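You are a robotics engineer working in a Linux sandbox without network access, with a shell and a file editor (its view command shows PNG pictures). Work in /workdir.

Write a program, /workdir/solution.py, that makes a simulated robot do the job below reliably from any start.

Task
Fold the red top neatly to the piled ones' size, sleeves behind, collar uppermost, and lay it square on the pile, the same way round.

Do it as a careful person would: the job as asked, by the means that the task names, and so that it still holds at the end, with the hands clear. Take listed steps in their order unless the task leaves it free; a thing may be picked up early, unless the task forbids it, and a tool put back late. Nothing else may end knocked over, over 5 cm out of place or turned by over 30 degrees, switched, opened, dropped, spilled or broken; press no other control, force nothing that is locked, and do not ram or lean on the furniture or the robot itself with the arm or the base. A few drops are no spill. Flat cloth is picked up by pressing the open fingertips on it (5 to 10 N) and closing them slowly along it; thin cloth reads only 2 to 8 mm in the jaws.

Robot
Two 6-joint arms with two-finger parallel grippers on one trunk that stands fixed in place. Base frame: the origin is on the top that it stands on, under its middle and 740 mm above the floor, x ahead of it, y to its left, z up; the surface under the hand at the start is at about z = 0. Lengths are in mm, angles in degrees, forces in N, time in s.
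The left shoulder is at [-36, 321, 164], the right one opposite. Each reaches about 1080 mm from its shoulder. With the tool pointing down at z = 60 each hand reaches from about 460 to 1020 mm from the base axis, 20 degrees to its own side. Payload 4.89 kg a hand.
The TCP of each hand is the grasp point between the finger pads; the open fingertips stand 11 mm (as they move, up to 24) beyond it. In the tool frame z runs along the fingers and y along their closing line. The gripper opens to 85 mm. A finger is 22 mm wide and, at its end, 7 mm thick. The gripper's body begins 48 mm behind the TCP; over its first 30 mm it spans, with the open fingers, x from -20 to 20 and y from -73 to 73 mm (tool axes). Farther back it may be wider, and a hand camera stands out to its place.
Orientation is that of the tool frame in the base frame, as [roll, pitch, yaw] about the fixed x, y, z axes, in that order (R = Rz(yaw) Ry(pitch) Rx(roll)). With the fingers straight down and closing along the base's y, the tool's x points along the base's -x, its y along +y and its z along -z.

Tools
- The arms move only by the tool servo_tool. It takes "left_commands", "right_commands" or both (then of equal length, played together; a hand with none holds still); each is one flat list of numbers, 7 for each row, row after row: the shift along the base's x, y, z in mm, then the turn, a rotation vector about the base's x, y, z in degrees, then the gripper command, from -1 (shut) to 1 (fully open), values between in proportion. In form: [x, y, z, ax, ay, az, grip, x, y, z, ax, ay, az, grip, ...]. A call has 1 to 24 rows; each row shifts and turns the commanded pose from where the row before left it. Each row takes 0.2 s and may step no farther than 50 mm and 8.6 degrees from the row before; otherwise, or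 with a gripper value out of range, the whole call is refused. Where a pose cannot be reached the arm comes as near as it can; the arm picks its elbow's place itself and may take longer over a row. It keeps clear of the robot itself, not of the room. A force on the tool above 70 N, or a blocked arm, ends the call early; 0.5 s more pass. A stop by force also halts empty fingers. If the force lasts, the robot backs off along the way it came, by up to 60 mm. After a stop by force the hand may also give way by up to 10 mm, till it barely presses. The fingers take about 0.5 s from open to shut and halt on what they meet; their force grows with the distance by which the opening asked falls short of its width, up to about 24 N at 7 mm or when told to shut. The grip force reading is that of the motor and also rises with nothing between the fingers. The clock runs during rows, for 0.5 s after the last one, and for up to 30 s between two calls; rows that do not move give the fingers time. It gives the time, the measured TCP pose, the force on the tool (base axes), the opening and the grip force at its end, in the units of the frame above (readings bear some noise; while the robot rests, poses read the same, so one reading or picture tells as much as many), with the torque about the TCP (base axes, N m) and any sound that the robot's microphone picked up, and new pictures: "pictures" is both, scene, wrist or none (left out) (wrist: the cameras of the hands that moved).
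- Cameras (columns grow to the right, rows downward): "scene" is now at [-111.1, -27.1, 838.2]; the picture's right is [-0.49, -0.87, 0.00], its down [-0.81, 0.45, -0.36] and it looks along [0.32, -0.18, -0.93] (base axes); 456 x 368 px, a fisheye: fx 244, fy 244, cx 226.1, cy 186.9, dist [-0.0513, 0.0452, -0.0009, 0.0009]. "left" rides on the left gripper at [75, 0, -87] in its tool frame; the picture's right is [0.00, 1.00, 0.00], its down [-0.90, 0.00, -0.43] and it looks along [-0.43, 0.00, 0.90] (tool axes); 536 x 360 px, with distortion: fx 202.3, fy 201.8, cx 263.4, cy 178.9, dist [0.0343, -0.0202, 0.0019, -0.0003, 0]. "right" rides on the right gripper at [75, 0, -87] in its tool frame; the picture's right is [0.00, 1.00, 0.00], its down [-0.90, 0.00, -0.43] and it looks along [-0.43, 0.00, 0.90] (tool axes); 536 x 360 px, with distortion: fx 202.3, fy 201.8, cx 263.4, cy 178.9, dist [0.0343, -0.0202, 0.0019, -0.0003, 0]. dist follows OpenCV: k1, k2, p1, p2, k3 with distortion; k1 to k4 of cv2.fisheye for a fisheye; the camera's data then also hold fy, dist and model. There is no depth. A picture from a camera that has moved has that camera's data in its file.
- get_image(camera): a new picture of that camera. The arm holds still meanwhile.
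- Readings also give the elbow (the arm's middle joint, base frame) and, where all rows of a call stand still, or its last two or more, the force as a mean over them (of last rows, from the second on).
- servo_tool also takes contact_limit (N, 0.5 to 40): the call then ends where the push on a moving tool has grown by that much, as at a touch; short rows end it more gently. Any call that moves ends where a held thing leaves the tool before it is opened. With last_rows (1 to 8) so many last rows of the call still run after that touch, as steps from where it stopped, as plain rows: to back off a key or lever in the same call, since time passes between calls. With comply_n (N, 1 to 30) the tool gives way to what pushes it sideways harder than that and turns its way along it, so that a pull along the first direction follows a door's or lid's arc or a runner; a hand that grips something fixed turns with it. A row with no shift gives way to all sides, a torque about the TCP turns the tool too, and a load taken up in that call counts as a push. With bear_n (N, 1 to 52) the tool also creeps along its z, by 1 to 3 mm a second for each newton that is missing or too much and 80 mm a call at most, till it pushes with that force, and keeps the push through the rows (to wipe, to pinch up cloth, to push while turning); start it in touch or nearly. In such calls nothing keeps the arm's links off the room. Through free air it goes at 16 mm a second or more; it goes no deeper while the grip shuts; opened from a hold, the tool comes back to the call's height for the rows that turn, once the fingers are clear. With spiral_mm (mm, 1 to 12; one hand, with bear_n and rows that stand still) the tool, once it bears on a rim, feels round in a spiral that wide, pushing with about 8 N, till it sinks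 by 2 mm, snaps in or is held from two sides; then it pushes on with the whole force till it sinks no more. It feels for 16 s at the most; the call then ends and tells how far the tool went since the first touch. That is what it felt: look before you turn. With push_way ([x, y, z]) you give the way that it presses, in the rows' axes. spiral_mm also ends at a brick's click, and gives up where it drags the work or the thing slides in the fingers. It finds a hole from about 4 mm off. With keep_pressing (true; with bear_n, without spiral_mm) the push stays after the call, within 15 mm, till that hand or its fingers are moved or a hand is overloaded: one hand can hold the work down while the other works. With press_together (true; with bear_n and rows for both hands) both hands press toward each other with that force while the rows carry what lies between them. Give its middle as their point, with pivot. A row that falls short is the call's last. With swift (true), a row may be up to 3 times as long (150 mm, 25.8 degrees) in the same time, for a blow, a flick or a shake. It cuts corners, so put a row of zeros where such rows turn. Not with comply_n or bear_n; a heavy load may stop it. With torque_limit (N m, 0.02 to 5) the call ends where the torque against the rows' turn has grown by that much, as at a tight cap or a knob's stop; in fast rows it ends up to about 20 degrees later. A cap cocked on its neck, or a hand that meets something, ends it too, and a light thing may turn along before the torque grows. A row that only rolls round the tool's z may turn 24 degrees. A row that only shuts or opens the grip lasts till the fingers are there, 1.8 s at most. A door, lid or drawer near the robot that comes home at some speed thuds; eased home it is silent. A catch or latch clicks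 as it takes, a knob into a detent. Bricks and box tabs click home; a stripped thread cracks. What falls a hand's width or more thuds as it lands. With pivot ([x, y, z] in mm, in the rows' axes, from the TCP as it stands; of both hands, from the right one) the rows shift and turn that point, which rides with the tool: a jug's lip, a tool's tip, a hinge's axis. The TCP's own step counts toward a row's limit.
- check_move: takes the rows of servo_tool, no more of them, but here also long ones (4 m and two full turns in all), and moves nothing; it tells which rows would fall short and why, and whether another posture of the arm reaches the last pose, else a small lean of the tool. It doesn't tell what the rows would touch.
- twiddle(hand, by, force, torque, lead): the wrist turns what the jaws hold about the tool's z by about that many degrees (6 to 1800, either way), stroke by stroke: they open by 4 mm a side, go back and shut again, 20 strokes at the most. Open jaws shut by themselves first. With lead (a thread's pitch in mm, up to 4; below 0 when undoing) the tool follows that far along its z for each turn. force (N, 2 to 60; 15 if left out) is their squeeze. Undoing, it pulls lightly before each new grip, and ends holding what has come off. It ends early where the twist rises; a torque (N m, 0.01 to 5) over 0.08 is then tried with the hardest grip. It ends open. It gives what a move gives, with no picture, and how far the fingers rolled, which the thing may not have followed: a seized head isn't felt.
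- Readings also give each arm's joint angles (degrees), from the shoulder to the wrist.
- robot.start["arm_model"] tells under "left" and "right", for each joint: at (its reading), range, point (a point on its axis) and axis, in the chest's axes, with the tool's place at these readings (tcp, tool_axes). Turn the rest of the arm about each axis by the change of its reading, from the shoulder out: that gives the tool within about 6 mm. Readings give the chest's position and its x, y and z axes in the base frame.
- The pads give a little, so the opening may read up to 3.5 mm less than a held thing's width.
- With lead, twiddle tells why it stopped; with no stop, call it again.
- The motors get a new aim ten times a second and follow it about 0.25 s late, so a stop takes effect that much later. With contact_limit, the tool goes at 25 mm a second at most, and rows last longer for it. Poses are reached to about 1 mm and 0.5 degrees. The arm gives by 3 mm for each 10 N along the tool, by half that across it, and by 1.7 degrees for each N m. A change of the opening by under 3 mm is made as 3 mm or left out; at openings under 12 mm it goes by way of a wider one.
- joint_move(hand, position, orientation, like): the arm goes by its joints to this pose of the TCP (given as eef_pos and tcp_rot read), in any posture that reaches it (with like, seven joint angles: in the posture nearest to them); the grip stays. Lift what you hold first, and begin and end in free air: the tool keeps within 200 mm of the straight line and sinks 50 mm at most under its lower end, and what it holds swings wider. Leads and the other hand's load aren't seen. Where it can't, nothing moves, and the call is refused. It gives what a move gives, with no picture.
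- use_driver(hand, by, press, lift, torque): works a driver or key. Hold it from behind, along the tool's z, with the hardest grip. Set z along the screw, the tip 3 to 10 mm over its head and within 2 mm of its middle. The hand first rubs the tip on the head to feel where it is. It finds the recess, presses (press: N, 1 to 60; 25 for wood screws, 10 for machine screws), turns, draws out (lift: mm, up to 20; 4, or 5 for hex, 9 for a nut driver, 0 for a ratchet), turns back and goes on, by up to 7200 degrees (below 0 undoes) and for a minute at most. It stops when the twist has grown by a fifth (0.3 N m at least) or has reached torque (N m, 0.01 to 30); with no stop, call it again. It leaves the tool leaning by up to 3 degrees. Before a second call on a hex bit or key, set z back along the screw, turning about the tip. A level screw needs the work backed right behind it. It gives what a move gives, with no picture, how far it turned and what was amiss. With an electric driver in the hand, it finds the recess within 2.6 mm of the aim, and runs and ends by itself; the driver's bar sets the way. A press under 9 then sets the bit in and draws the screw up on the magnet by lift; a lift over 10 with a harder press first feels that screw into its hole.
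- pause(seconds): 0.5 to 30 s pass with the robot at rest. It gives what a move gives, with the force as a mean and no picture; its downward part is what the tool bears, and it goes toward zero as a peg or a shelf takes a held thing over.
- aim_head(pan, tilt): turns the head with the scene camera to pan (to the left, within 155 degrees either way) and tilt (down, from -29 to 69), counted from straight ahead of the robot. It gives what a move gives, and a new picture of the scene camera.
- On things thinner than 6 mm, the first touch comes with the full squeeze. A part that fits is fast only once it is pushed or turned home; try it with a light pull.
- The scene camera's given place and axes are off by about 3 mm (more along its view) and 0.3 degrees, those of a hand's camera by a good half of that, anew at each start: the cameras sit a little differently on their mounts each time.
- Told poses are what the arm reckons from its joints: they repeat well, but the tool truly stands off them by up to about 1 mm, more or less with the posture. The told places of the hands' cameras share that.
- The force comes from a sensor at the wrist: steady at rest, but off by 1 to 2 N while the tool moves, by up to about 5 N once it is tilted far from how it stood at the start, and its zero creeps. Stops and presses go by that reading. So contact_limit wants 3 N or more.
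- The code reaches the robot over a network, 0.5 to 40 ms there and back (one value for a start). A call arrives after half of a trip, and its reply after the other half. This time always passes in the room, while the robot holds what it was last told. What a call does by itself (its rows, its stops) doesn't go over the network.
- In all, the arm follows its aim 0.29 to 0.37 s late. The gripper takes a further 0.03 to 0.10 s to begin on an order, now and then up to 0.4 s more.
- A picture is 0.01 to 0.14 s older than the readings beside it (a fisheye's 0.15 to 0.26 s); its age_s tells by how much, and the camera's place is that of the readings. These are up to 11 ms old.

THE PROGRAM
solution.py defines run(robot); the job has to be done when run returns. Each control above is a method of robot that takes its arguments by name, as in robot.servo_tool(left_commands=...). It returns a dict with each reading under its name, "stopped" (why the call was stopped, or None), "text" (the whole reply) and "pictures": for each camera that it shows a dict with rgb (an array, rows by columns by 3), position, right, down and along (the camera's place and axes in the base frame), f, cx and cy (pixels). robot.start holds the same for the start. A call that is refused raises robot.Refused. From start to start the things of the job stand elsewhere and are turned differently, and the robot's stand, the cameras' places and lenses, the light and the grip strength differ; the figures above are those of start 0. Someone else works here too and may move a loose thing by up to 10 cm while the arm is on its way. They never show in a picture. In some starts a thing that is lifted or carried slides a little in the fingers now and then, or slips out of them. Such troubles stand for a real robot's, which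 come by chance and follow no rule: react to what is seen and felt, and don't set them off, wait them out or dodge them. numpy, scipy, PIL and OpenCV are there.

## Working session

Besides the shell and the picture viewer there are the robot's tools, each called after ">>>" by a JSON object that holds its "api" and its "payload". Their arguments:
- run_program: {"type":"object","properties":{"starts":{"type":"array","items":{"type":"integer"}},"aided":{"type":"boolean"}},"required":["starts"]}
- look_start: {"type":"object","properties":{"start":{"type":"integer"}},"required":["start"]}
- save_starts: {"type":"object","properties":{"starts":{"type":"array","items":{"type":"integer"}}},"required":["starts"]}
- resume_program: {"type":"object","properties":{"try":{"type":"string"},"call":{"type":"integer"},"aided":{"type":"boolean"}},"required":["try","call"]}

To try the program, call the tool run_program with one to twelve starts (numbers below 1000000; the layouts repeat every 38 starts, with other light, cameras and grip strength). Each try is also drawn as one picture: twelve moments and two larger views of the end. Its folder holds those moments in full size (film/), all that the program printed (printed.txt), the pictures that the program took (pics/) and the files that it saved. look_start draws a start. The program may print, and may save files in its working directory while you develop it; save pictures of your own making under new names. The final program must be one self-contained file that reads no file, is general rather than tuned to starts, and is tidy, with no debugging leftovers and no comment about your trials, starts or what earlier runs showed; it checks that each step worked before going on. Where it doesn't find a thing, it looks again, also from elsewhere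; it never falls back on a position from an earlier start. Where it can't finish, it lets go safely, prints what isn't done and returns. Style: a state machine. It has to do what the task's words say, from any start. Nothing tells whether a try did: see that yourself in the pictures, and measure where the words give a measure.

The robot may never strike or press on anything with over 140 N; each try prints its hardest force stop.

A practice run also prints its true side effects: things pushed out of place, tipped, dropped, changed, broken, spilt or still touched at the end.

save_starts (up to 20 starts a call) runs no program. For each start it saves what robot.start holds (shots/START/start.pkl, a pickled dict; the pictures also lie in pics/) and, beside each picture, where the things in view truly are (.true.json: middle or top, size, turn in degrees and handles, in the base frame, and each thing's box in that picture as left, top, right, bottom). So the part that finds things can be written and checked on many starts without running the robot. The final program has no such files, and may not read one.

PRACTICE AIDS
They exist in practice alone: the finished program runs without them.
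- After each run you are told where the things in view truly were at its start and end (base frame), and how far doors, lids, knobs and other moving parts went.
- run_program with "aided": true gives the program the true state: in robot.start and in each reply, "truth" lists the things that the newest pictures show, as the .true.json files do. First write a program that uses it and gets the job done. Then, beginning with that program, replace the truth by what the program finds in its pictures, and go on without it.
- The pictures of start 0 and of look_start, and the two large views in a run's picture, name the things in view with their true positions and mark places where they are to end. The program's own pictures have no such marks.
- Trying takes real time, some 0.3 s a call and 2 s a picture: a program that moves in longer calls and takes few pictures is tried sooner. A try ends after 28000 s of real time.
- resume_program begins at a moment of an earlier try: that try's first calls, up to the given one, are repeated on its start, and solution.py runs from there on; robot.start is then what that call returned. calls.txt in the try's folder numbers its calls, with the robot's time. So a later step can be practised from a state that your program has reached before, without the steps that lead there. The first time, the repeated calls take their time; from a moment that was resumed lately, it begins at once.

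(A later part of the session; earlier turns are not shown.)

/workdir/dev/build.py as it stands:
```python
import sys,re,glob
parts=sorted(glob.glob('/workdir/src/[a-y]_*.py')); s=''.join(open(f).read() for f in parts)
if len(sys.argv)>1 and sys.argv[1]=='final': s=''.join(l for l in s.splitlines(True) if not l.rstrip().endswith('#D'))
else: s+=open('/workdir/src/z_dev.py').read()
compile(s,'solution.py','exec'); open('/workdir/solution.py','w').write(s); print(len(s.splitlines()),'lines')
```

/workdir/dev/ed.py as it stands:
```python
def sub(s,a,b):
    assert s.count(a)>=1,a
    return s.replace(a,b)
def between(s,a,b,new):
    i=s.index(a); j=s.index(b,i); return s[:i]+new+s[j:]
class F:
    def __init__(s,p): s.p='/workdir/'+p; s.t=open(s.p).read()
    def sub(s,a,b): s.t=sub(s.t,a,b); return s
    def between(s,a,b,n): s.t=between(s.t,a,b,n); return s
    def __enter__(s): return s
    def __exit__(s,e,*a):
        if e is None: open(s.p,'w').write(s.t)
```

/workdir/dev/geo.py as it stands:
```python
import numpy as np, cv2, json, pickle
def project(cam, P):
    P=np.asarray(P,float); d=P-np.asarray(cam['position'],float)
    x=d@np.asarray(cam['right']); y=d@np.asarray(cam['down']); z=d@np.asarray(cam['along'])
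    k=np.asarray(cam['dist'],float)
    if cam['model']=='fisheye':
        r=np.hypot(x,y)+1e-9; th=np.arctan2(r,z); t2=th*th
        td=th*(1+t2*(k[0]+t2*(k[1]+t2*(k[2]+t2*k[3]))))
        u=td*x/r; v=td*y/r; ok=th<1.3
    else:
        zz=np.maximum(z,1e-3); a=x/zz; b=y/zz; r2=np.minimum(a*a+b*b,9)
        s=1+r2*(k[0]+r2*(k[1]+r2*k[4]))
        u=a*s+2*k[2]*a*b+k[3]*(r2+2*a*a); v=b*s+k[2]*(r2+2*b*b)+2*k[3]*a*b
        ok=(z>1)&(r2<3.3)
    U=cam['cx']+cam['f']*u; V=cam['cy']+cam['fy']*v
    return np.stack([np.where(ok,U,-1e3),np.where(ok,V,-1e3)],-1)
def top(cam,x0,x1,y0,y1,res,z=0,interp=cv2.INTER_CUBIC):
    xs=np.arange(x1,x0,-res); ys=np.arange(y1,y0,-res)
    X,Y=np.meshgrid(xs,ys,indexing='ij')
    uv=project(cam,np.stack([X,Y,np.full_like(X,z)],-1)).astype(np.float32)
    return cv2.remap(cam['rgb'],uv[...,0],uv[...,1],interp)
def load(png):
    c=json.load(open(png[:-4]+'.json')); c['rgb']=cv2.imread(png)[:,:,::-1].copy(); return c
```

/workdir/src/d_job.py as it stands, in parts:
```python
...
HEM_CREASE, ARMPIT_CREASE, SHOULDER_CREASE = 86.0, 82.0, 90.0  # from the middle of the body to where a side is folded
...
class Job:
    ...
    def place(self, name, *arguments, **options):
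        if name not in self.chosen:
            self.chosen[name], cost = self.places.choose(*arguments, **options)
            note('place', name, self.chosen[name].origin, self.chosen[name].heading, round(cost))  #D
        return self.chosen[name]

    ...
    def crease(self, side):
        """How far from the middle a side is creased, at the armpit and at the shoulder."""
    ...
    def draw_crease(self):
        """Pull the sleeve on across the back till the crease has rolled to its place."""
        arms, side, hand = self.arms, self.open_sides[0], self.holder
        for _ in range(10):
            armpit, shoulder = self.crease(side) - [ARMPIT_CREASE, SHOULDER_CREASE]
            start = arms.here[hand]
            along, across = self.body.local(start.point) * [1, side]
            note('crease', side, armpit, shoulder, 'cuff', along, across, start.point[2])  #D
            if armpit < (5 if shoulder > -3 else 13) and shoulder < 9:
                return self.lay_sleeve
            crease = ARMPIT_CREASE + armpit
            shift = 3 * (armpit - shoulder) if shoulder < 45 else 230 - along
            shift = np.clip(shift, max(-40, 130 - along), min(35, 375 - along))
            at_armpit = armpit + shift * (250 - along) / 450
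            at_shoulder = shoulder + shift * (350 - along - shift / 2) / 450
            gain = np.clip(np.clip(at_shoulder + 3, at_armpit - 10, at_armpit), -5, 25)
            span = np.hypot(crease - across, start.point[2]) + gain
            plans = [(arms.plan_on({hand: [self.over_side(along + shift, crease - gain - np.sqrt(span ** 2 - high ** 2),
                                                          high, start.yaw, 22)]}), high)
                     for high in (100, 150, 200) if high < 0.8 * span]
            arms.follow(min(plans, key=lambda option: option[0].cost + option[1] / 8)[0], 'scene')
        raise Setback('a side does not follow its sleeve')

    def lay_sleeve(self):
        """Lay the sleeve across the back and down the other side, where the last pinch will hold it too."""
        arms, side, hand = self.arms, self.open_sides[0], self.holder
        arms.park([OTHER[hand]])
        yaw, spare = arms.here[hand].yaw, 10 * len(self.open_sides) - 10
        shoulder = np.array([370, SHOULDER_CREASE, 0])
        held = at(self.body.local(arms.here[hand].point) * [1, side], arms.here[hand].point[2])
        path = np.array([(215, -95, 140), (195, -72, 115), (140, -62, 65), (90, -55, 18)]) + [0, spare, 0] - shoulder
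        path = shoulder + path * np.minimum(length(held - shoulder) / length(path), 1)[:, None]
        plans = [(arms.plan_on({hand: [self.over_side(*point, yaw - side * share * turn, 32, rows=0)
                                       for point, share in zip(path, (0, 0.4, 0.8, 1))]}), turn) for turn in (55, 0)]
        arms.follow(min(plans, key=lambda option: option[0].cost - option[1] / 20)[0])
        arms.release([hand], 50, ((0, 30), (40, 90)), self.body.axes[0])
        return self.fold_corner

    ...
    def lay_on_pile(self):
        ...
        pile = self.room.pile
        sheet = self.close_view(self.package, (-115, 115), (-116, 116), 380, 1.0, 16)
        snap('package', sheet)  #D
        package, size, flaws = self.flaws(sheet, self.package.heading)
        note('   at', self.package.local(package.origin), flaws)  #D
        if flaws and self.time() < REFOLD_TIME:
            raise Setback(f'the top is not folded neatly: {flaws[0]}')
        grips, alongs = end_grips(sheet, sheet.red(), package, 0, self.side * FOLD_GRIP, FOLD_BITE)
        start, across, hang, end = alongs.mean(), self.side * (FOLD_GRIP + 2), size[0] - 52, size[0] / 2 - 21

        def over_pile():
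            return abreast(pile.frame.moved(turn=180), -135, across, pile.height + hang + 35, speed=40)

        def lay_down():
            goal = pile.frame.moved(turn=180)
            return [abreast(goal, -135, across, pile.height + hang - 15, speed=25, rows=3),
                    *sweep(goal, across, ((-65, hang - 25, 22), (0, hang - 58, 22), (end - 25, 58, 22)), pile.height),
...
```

View /workdir/dev/v.png

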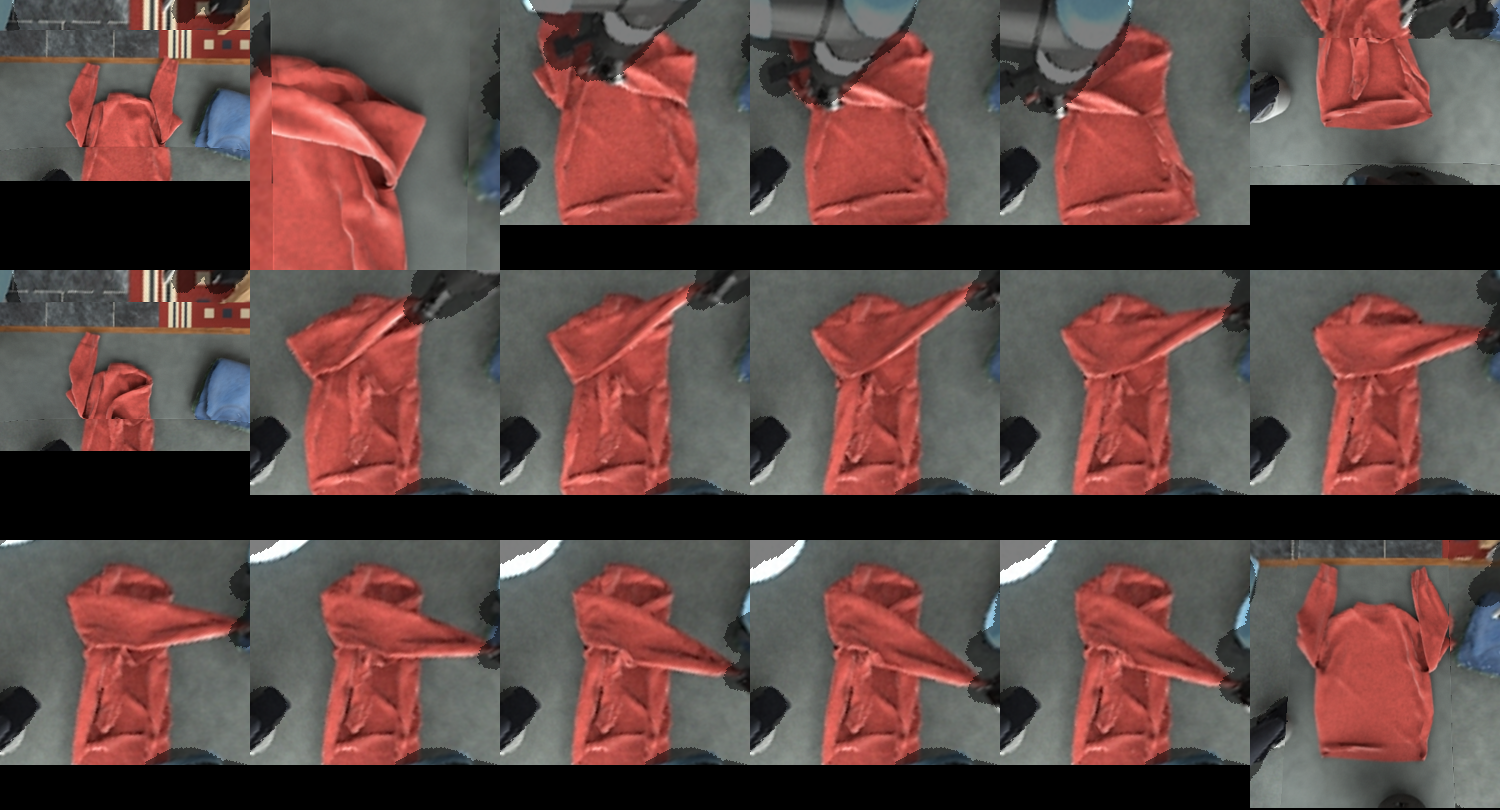

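View /workdir/dev/v2.png

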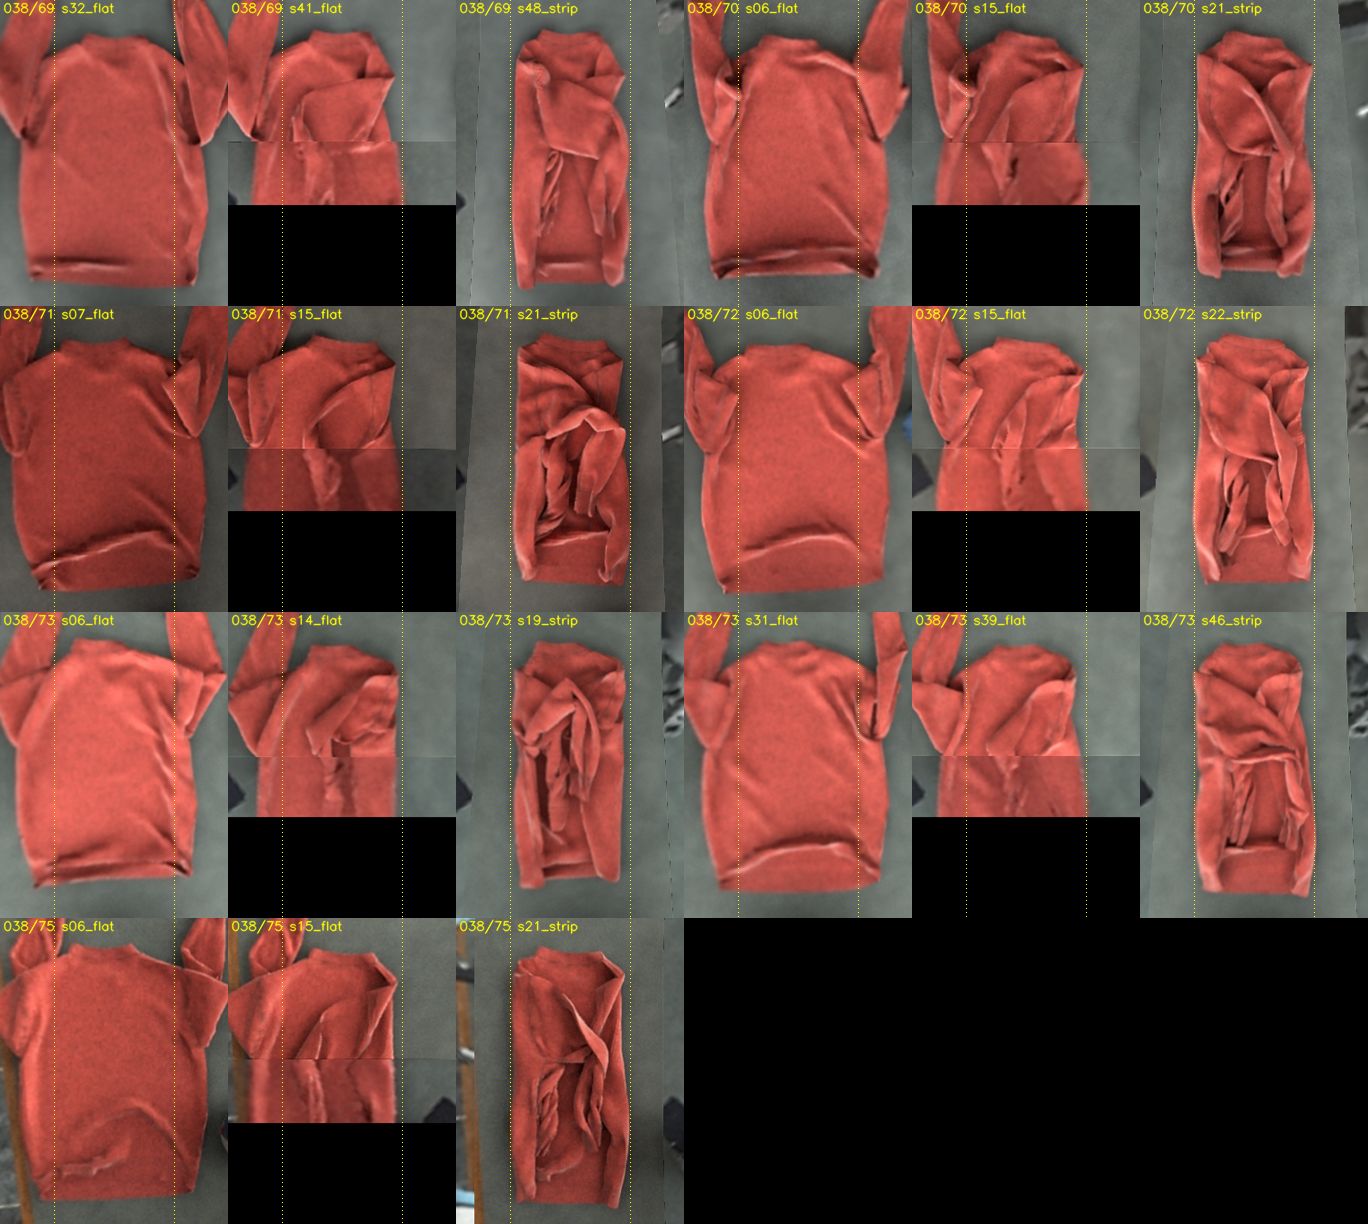

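```bash
cd /workdir; cp -r src dev/src_038; cat > /tmp/e2.py <<'EOF'
import sys; sys.path.insert(0,'/workdir/dev')
from ed import F
with F('src/d_job.py') as f:
    f.sub("""        for _ in range(10):
            armpit, shoulder = self.crease(side) - [ARMPIT_CREASE, SHOULDER_CREASE]
""", """        wanted = np.array([ARMPIT_CREASE, SHOULDER_CREASE]) + (5 if len(self.open_sides) > 1 else 0)
        for pulls in range(10):
            armpit, shoulder = self.crease(side) - wanted
""")
    f.sub("and shoulder < 9:", "and shoulder < max(8, 2 * pulls - 2):")
    f.sub("crease = ARMPIT_CREASE + armpit", "crease = wanted[0] + armpit")
    f.sub("Pull the sleeve on across the back till the crease has rolled to its place.", "Pull the sleeve on across the back till the crease has rolled to its place; the second one springs back more.")
    f.sub("yaw, spare = arms.here[hand].yaw, 10 * len(self.open_sides) - 10", "yaw = arms.here[hand].yaw")
    f.sub("np.array([(215, -95, 140), (195, -72, 115), (140, -62, 65), (90, -55, 18)]) + [0, spare, 0] - shoulder", "np.array([(215, -85, 140), (195, -62, 115), (140, -54, 65), (90, -48, 18)]) - shoulder")
    f.sub("size[0] - 52, size[0] / 2 - 21", "size[0] - 52, size[0] / 4 + 24")
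EOF
python3 /tmp/e2.py; python3 dev/build.py; grep -h "^ *face\|TRUE" runs/03[0-8]*/log.txt | awk '/face/{f=$2} /TRUE/{print f, $(NF-2), $NF; f="-"}' | sort -n | awk '{printf "%s/%s/%s ", $1,substr($2,1,1),$3}'; echo; bash dev/mockall.sh 4 | cut -c1-400; cut -c1-170 /tmp/mk/4/log.txt | grep -v "^#" | head -70
```

```text
1936 lines
False/-/ -/F/-1.0 -/F/-1.0 -/F/-1.0 -/F/-1.0 -/F/-1.0 -/F/-1.0 -/F/-1.0 -/F/1.0 12.1/F/-1.0 25.2/F/-1.0 25.6/F/-1.0 27.2/F/-1.0 27.8/F/0 29.0/F/-1.0 30.8/F/0 32.1/F/-1.0 33.2/F/-1.0 35.7/F/0 35.9/F/-1.0 36.4/F/-1.0 37.3/F/0 38.4/F/-1.0 38.6/F/-1.0 39.6/F/-1.0 41.5/F/0 44.7/F/-1.0 45.1/F/-1.0 45.6/F/-1.0 45.9/F/-1.0 45.9/F/-1.0 46.7/F/0 49.5/F/0 49.7/F/0 50.3/F/0 50.5/F/0 50.9/F/0 51.7/F/-1.0 53.0/F/-1.0 58.0/F/0 58.8/F/-1.0 58.8/F/-1.0 59.7/F/-1.0 60.2/F/0 60.3/F/-1.0 60.7/F/-1.0 64.3/F/-1.0 69.7/F/0 78.9/F/0 80.8/F/0 89.0/F/-1.0 94.6/F/1.0 101.2/T/0 102.7/T/-1.0 151.8/T/1.0 155.1/T/1.0 172.9/T/0 173.8/T/1.0 174.7/T/1.0 181.5/T/1.0 183.8/T/0 184.2/T/0 185.8/T/0 186.3/T/0 186.4/T/1.0 
4:  1 [ 320. -340.] 52.5 129 -1 [540. -80.] 135.0 138[('left', -24, 21), ('right', 461, -30), ('left', -25, 23), ('right', 47, 1), ('left', -24, 24), ('right', 1, 4), ('left', -23, 27), ('right', -15, 16), ('left', 0, 25), ('right', 19, 4)]PRINT hand_over: there  0
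===== 4
STATE survey
edge 45 390 576 0
edge -45 526 326 0
spindle [-312.  446.] {'left': 150.0, 'right': 150.0}
STATE choose_places
   measured [202. 198.] [2. 3. 2. 8.] fill 94.3
   sight right 307.9 0.0
pile Pile(frame=Frame(origin=([287., -84.]), heading=204.0), length=195, width=195, height=50.0) 1000
place lane 1 [ 320. -340.] 52.5 129
side cost 1 0.1
place lane -1 [540. -80.] 135.0 138
side cost -1 2.4
side 1
STATE take_heap
   plans [('left', -24, 21), ('right', 461, -30), ('left', -25, 23), ('right', 47, 1), ('left', -24, 24), ('right', 1, 4), ('left', -23, 27), ('right', -15, 16), ('left',
STATE hand_over
place trail left [  80. -240.] 75.0 12
  plan 671 -43 -42.8 fingers/upper left 10 24 [  51. -212.  615.] [41. 46.] [ 56.  -0.  72.  95. 149.  99.]
PRINT hand_over: there is no room for a move
STATE start_over
  plan 1063 -43 -42.8 fingers/upper left 10 26 [  51. -212.  615.] [41. 46.] [ 56.  -0.  72.  95. 149.  99.]
PRINT let_go: there is no room for a move
STATE take_heap
   plans [('left', -24, 21), ('right', 459, -30), ('left', -25, 23), ('right', 47, 1), ('left', -24, 24), ('right', 1, 4), ('left', -23, 27), ('right', -15, 16), ('left',
STATE hand_over
  plan 671 -43 -42.8 fingers/upper left 10 24 [  51. -212.  615.] [41. 46.] [ 56.  -0.  72.  95. 149.  99.]
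PRINT hand_over: there is no room for a move
STATE start_over
  plan 1063 -43 -42.8 fingers/upper left 10 26 [  51. -212.  615.] [41. 46.] [ 56.  -0.  72.  95. 149.  99.]
PRINT let_go: there is no room for a move
STATE take_heap
   plans [('left', -24, 21), ('right', 459, -30), ('left', -25, 23), ('right', 47, 1), ('left', -24, 24), ('right', 1, 4), ('left', -23, 27), ('right', -15, 16), ('left',
STATE hand_over
  plan 671 -43 -42.8 fingers/upper left 10 24 [  51. -212.  615.] [41. 46.] [ 56.  -0.  72.  95. 149.  99.]
PRINT hand_over: there is no room for a move
STATE start_over
  plan 1063 -43 -42.8 fingers/upper left 10 26 [  51. -212.  615.] [41. 46.] [ 56.  -0.  72.  95. 149.  99.]
PRINT let_go: there is no room for a move
STATE take_heap
   plans [('left', -24, 21), ('right', 459, -30), ('left', -25, 23), ('right', 47, 1), ('left', -24, 24), ('right', 1, 4), ('left', -23, 27), ('right', -15, 16), ('left',
STATE hand_over
  plan 671 -43 -42.8 fingers/upper left 10 24 [  51. -212.  615.] [41. 46.] [ 56.  -0.  72.  95. 149.  99.]
PRINT hand_over: there is no room for a move
STATE start_over
  plan 1063 -43 -42.8 fingers/upper left 10 26 [  51. -212.  615.] [41. 46.] [ 56.  -0.  72.  95. 149.  99.]
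PRINT let_go: there is no room for a move
STATE take_heap
   plans [('left', -24, 21), ('right', 459, -30), ('left', -25, 23), ('right', 47, 1), ('left', -24, 24), ('right', 1, 4), ('left', -23, 27), ('right', -15, 16), ('left',
STATE hand_over
  plan 671 -43 -42.8 fingers/upper left 10 24 [  51. -212.  615.] [41. 46.] [ 56.  -0.  72.  95. 149.  99.]
PRINT hand_over: there is no room for a move
STATE start_over
  plan 1063 -43 -42.8 fingers/upper left 10 26 [  51. -212.  615.] [41. 46.] [ 56.  -0.  72.  95. 149.  99.]
PRINT let_go: there is no room for a move
STATE take_heap
   plans [('left', -24, 21), ('right', 459, -30), ('left', -25, 23), ('right', 47, 1), ('left', -24, 24), ('right', 1, 4), ('left', -23, 27), ('right', -15, 16), ('left',
STATE hand_over
  plan 671 -43 -42.8 fingers/upper left 10 24 [  51. -212.  615.] [41. 46.] [ 56.  -0.  72.  95. 149.  99.]
PRINT hand_over: there is no room for a move
STATE start_over
  plan 1063 -43 -42.8 fingers/upper left 10 26 [  51. -212.  615.] [41. 46.] [ 56.  -0.  72.  95. 149.  99.]
PRINT let_go: there is no room for a move
STATE take_heap
   plans [('left', -24, 21), ('right', 459, -30), ('left', -25, 23), ('right', 47, 1), ('left', -24, 24), ('right', 1, 4), ('left', -23, 27), ('right', -15, 16), ('left',
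STATE hand_over
  plan 671 -43 -42.8 fingers/upper left 10 24 [  51. -212.  615.] [41. 46.] [ 56.  -0.  72.  95. 149.  99.]
PRINT hand_over: there is no room for a move
STATE start_over
  plan 1063 -43 -42.8 fingers/upper left 10 26 [  51. -212.  615.] [41. 46.] [ 56.  -0.  72.  95. 149.  99.]
```

```bash
cd /workdir; cat dev/mock.py | cut -c1-250; cat dev/mock_more.py | cut -c1-250; cat shots/4/pics/*scene*.true.json | tr -d ' \n' | cut -c1-1800; ls /tmp/mk/4 dev/*.py
```

```text
"""dry run without the simulator: perfect arm, start picture, faked perception"""
import sys,os,pickle,time,json
D=os.environ.get('MOCKDIR','/tmp/mock'); os.makedirs(D,exist_ok=True); os.chdir(D); open('log.txt','w')
exec(open('/workdir/solution.py').read())
class Mock:
    def __init__(s,n):
        s.start=pickle.load(open(f'/workdir/shots/{n}/start.pkl','rb')); s.r=dict(s.start); s.t=0; s.c=time.process_time()
    def servo_tool(s,**k):
        r=dict(s.r); r['text']=''; r['stopped']=None
        if 'contact_limit' in k: k={q:(v[:7*7] if 'comm' in q else v) for q,v in k.items()}; r['stopped']='touch'
        for h in HANDS:
            if h+'_commands' in k:
                rows=np.reshape(k[h+'_commands'],(-1,7)); p=np.array(r[h+'_eef_pos']); R=Rotation.from_euler('xyz',r[h+'_tcp_rot'],degrees=True); m=3 if k.get('swift') else 1
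                assert len(rows)<=24 and length(rows[:,:3]).max()<=50*m and length(rows[:,3:6]).max()<=8.6*m and abs(rows[:,6]).max()<=1,rows
                assert h not in JOB.arms.holding or rows[:,6].max()<-.99,'opens'
                for w in rows: p=p+w[:3]; R=Rotation.from_rotvec(w[3:6],degrees=True)*R
                r[h+'_eef_pos']=p; r[h+'_tcp_rot']=R.as_euler('xyz',degrees=True); r[h+'_width']=max((rows[-1,6]+1)*42.5,2.5)
        d=np.array(r['left_eef_pos'])-r['right_eef_pos']; f=max(length(d)-800,0)*.04*d/length(d); r['left_wrist_force']=-f; r['right_wrist_force']=f
        s.t+=.2*len(rows)+.5+time.process_time()-s.c; s.c=time.process_time(); r['time_s']=s.t; s.r=r; return r
    def aim_head(s,**k): return s.r
    def get_image(s,**k): return s.r
exec(open('/workdir/dev/mock_more.py').read())
for n in map(int,sys.argv[1:]):
    VARIANT=0; N=n; FLIPS=[]; note('=====',n); _T['t']=0; LIMIT=1e9; JOB=Job(_Proxy(Mock(n))); c=time.process_time(); JOB.run(); note('cpu',time.process_time()-c)

def _truth(name):
    return [t for t in json.load(open(f'/workdir/shots/{N}/pics/000_scene.true.json'))['things'] if name in t['name']]
def state():
    import inspect
    return [f.function for f in inspect.stack(0)]
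def find_pile(sheet, near):
    t=_truth('blue')
    if not t: t=[dict(centre=[560,-300],yaw=118)]
    return Pile(Frame(np.array(t[0]['centre'][:2]), t[0]['yaw']+90), 195,195,PILE_HEIGHT), 1
_blue=Sheet.blue
_red=Sheet.red
def red(s):
    st=state()
    if 'take_heap' in st: return _red(s)
    if 'verify' in st: return JOB.room.pile.distance(s.xy)<0
    if 'lay_on_pile' in st: return abs(JOB.package.local(s.xy)).max(-1)<100
    if 'fold_in_half' in st or 'take_shoulders' in st:
        l=JOB.body.local(s.xy); return (abs(l[...,1])<98)&(l[...,0]>(0 if s.step<2 else 130))&(l[...,0]<405)
    if 'draw_crease' in st:
        l=JOB.body.local(s.xy); p=JOB.arms.here[JOB.holder].point; c=abs(JOB.body.local(p)[1]); R=395 if JOB.open_sides[0]<0 else 410; e=(R*R-c*c-p[2]**2)/(2*(R+c))
        return (abs(l[...,1])<e)&(l[...,0]>0)&(l[...,0]<400)
    if 'flat_view' in st:
        l=JOB.lane().local(s.xy)
        return (abs(l[...,1])<142+l[...,0]/15)&(l[...,0]>0)&(l[...,0]<400)|(abs(abs(l[...,1])-165)<30)&(l[...,0]>300)&(l[...,0]<490)
    return np.ones(s.seen.shape,bool)
Sheet.red=red
_tip=find_tip
def find_tip(sh,m,away):
    if 'hand_over' not in state(): return _tip(sh,m,away)
    f=JOB.chosen['trail '+JOB.holder]; a=90 if JOB.passes==0 else 0
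    return f.place(a+25),f.heading,f.place(a)
def find_hem(sh,m): return JOB.hem_place(),283,0
def find_neck(sh,m,start): return JOB.lane().place(405)
def shows_front(sh,m,n): return False
_spindle=find_spindle
def find_spindle(sh):
    p=_spindle(sh)
    if 'clear_shoulder' in state():
        a=p-ARM_BASE[:2]; p=ARM_BASE[:2]+a*231/length(a)
    return p
def snap(*a): pass
SKIP_TURN=False
def keep(*a): pass
def servo_fix(f):
    def g(s,**k):
        r=f(s,**k)
        if 'clear_shoulder' in state() and r['right_width']<3: r['right_width']=10
        return r
    return g
Mock.servo_tool=servo_fix(Mock.servo_tool)
def find_hanging_body(*a): return 40,290,260
Job.watch_pile=lambda s:None
SIZE_LIMIT=230.0
def wrinkles(*a): return 0.05
{"time_s":0.0,"things":[{"name":"redthermaltop","centre":[2.0,181.0,27.0],"corners":[[-131.0,207.0,3.0],[-50.0,105.0,1.0],[100.0,153.0,9.0],[-12.0,279.0,13.0]],"top_z":76.0,"own_corners":[[92.0,146.0,2.0],[-128.0,210.0,4.0],[-38.0,215.0,1.0],[19.0,185.0,1.0]],"lies_open":0.16,"neck":[-73.0,131.0,2.0],"box":[236,212,305,264]},{"name":"foldedbluethermaltop","centre":[287.0,-84.0,39.0],"size":[203.0,204.0,26.0],"yaw":114.0,"tilt":0,"foot_top_z":[26.0,52.0],"box":[316,272,390,347]},{"name":"foldedgreenthermaltop","centre":[293.0,-94.0,13.0],"size":[203.0,204.0,26.0],"yaw":112.0,"tilt":0,"foot_top_z":[-2.0,28.0],"box":[316,284,350,344]}]}
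dev/build.py
dev/cal.py
dev/col.py
dev/corn.py
dev/e1.py
dev/e2.py
dev/e3.py
dev/e4.py
dev/e5.py
dev/e6.py
dev/e7.py
dev/ed.py
dev/endv.py
dev/exp.py
dev/fit.py
dev/fit2.py
dev/fit3.py
dev/fit4.py
dev/fl.py
dev/flats.py
dev/geo.py
dev/kin.py
dev/l.py
dev/lays.py
dev/lg.py
dev/lib0.py
dev/mo.py
dev/mock.py
dev/mock_more.py
dev/mont.py
dev/nk.py
dev/off.py
dev/p1.py
dev/pf.py
dev/pl.py
dev/rooms.py
dev/shear.py
dev/st.py
dev/st2.py
dev/stand.py
dev/sum.py
dev/sv.py
dev/t1.py
dev/t10.py
dev/t11.py
dev/t12.py
dev/t13.py
dev/t14.py
dev/t2.py
dev/t3.py
dev/t4.py
dev/t5.py
dev/t6.py
dev/t7.py
dev/t7b.py
dev/t8.py
dev/t9.py
dev/tops.py
dev/track.py
dev/tv.py
dev/wr.py

/tmp/mk/4:
log.txt
```

```bash
cd /workdir; grep -n "fit_rectangle\|shows_front\|flaws" src/*.py dev/mock_more.py | cut -c1-170; cat dev/tops.py | head -20; grep -h "measured" runs/03[5-8]*/log.txt | tail -3; for f in runs/03[3-8]*/log.txt; do grep -B2 -H "^FINAL" $f | tr '\n' ' ' | sed 's#runs/##g; s#/log.txt[-:]##g' | tr -s ' ' | sed 's/ 03._start[0-9]*/ /g' | cut -c1-260; echo; done | grep FINAL
```

```text
src/c_see.py:190:def fit_rectangle(sheet, mask, near):
src/c_see.py:231:    frame, size, _ = fit_rectangle(sheet, mask, near)
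src/c_see.py:323:def shows_front(sheet, mask, neck):
src/d_job.py:183:        frame = fit_rectangle(sheet, sheet.blue(), 0)[0]
src/d_job.py:449:        front = shows_front(sheet, sheet.red(), Frame(neck, axis.heading))
src/d_job.py:619:    def flaws(self, sheet, near):
src/d_job.py:625:        frame, size, stick_out = fit_rectangle(sheet, mask, near)
src/d_job.py:639:        package, size, flaws = self.flaws(sheet, self.package.heading)
src/d_job.py:640:        note('   at', self.package.local(package.origin), flaws)  #D
src/d_job.py:641:        if flaws and self.time() < REFOLD_TIME:
src/d_job.py:642:            raise Setback(f'the top is not folded neatly: {flaws[0]}')
src/d_job.py:669:        frame, size, flaws = self.flaws(sheet, pile.frame.heading)
src/d_job.py:673:            flaws.append('it does not lie square on the pile')
src/d_job.py:674:        note('FINAL', pile.frame.local(frame.origin), 'astray', astray, flaws, 'true neck', _T['truth'] and frame.local(_T['truth']['neck']))  #D
src/d_job.py:675:        if flaws and self.time() < REFOLD_TIME:
src/d_job.py:676:            raise Setback(f'the top on the pile is not right: {flaws[0]}')
src/d_job.py:677:        print(f'Not done: the top lies on the pile, but {flaws[0]}.' if flaws else 'Done.')
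dev/mock_more.py:35:def shows_front(sh,m,n): return False
import sys; sys.path.insert(0,'dev')
from geo import *
ims=[]
for s in range(38):
    d=pickle.load(open(f'shots/{s}/start.pkl','rb'))
    x0,x1,y0,y1,res=-400.,900.,-700.,700.,5.
    im=top(d['pictures']['scene'],x0,x1,y0,y1,res)[:,:,::-1].copy()
    for v in range(-400,901,200): cv2.line(im,(0,int((x1-v)/res)),(6,int((x1-v)/res)),(0,255,255))
    for p in [(0,0),(60,420),(60,-420)]: cv2.circle(im,(int((y1-p[1])/res),int((x1-p[0])/res)),int(75/res),(0,255,255))
    cv2.putText(im,str(s),(5,25),0,0.8,(0,255,255),2); ims.append(im)
while len(ims)<42: ims.append(np.zeros_like(ims[0]))
cv2.imwrite('dev/tops.png',np.vstack([np.hstack(ims[i:i+7]) for i in range(0,42,7)]))
   measured [196. 191.] [1. 2. 1. 7.] fill 93.7
   measured [209. 205.] [4. 2. 3. 2.] fill 91.0
   measured [203. 216.] [1. 4. 1. 6.] fill 92.5
033_start0 measured 190.0 207.6 [ -96. -105.] [106. 106.] fill 92.2 package 0.9 202.6 211.1 out 11.4 pile 195.0 183.6 FINAL [7. 0.] astray [11. 14.] ['it is not the size of the pile'] true neck [90. -2.] 
033_start25 measured 192.7 192.2 [-98. -99.] [110. 98.] fill 89.9 package 1.2 207.4 196.9 out 13.5 pile 193.7 183.6 FINAL [3. 2.] astray [10. 9.] [] true neck [91. -6.] 
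033_start3 measured 200.3 200.4 [-101. -101.] [108. 103.] fill 93.6 package -1.6 209.5 203.2 out 8.3 pile 194.0 183.9 FINAL [ 4. -4.] astray [12. 13.] [] true neck [79. 12.] 
033_start5 measured 200.7 207.1 [-105. -106.] [118. 106.] fill 87.4 package -4.3 222.6 211.8 out 17.4 pile 193.6 185.3 FINAL [ 1. -5.] astray [15. 18.] ['it is not the size of the pile', 'a part of it sticks out'] true neck [63. 8.] 
033_start8 measured 195.0 209.9 [ -98. -108.] [107. 108.] fill 91.2 package -0.3 204.5 215.7 out 9.2 pile 193.6 184.0 FINAL [0. 1.] astray [ 6. 17.] ['it is not the size of the pile'] true neck [75. 1.] 
034_start12 measured [210. 213.] [ 3. 11. 11. 3.] fill 87.3 package -0.5 211.0 213.8 out 11.2 pile 193.5 191.5 FINAL [ 2. -8.] astray [10. 19.] [] true neck [73. 15.] 
034_start14 measured [203. 212.] [1. 6. 5. 3.] fill 92.5 package -1.9 203.5 212.7 out 6.4 pile 194.0 191.4 FINAL [ 1. -1.] astray [ 6. 12.] [] true neck [91. 11.] 
034_start2 measured [210. 214.] [1. 6. 3. 3.] fill 91.5 package -2.1 211.1 214.6 out 5.8 pile 195.4 189.6 FINAL [ 6. -2.] astray [14. 15.] [] true neck [74. 6.] 
034_start21 measured [207. 212.] [ 5. 11. 2. 5.] fill 86.9 package 3.3 208.4 212.7 out 11.2 pile 197.8 193.4 FINAL [6. 3.] astray [11. 13.] [] true neck [93. 7.] 
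034_start36 measured [207. 209.] [ 4. 13. 6. 2.] fill 89.0 package 1.8 208.2 210.4 out 12.8 pile 194.4 191.7 FINAL [ 6. -1.] astray [13. 11.] [] true neck [83. 5.] 
035_start38 measured [203. 201.] [ 1. 13. 2. 3.] fill 90.3 package 1.3 204.1 201.9 out 13.0 pile 191.1 188.9 FINAL [ 5. -1.] astray [12. 7.] [] true neck None 
035_start39 measured [207. 196.] [1. 9. 3. 3.] fill 91.5 package 0.9 208.2 197.5 out 9.3 pile 197.5 192.6 FINAL [3. 6.] astray [8. 8.] [] true neck None 
035_start44 measured [212. 218.] [ 8. 14. 1. 7.] fill 85.8 package -3.2 213.2 218.6 out 14.2 pile 195.1 191.1 FINAL [2. 2.] astray [11. 16.] ['it is not the size of the pile'] true neck None 
035_start47 measured [205. 213.] [ 3. 2. 8. 19.] fill 85.4 package -3.1 205.6 213.5 out 19.4 pile 195.0 190.2 FINAL [ 3. -1.] astray [ 8. 13.] ['a part of it sticks out'] true neck None 
035_start49 measured [207. 205.] [ 4. 12. 1. 2.] fill 89.6 package -1.5 208.2 205.5 out 12.0 pile 195.9 191.1 FINAL [ 3. -0.] astray [9. 7.] [] true neck None 
035_start51 measured [213. 200.] [ 2. 23. 5. 6.] fill 85.9 package 0.2 213.9 200.8 out 23.0 pile 197.5 192.5 FINAL [13. -7.] astray [22. 11.] ['a part of it sticks out'] true neck None --  measured [210. 201.] [ 1. 15. 2. 2.] fill 91.9 package 0.0 211.0 202.0 
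036_start56 measured [201. 211.] [2. 1. 3. 1.] fill 94.6 package 1.1 201.7 212.1 out 2.8 pile 194.4 192.3 FINAL [-1. 2.] astray [ 5. 12.] [] true neck [93. 11.] 
037_start62 measured [203. 200.] [3. 4. 1. 4.] fill 93.5 package -0.6 204.3 200.9 out 4.1 pile 204.0 201.4 FINAL [-1. -2.] astray [1. 3.] [] true neck [85. -1.] 
038_start69 measured [205. 205.] [1. 4. 2. 2.] fill 94.0 package 0.2 206.4 205.7 out 4.3 pile 204.4 199.6 FINAL [-6. -4.] astray [7. 7.] [] true neck None 
038_start70 measured [205. 204.] [4. 8. 5. 3.] fill 90.2 package -4.0 206.1 204.6 out 8.0 pile 200.1 199.1 FINAL [ -4. -11.] astray [ 7. 13.] [] true neck None 
038_start71 measured [206. 202.] [4. 8. 2. 5.] fill 91.5 package 1.9 207.4 203.2 out 7.6 pile 202.9 199.4 FINAL [-4. 1.] astray [6. 3.] [] true neck None 
038_start72 measured [210. 204.] [3. 3. 1. 6.] fill 93.4 package 1.3 210.8 205.0 out 5.6 pile 202.7 198.3 FINAL [-1. 7.] astray [ 5. 11.] [] true neck None 
038_start73 measured [210. 208.] [ 8. 16. 7. 2.] fill 84.9 package -1.4 210.9 209.5 out 16.4 pile 202.6 198.0 FINAL [-3. -5.] astray [ 7. 11.] ['a part of it sticks out'] true neck None --  measured [208. 219.] [ 2. 9. 2. 12.] fill 88.5 package -0.7 209.0 220.
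038_start75 measured [203. 216.] [1. 4. 1. 6.] fill 92.5 package -1.4 204.1 216.9 out 5.7 pile 204.9 199.9 FINAL [-13. 5.] astray [13. 13.] [] true neck None 
```

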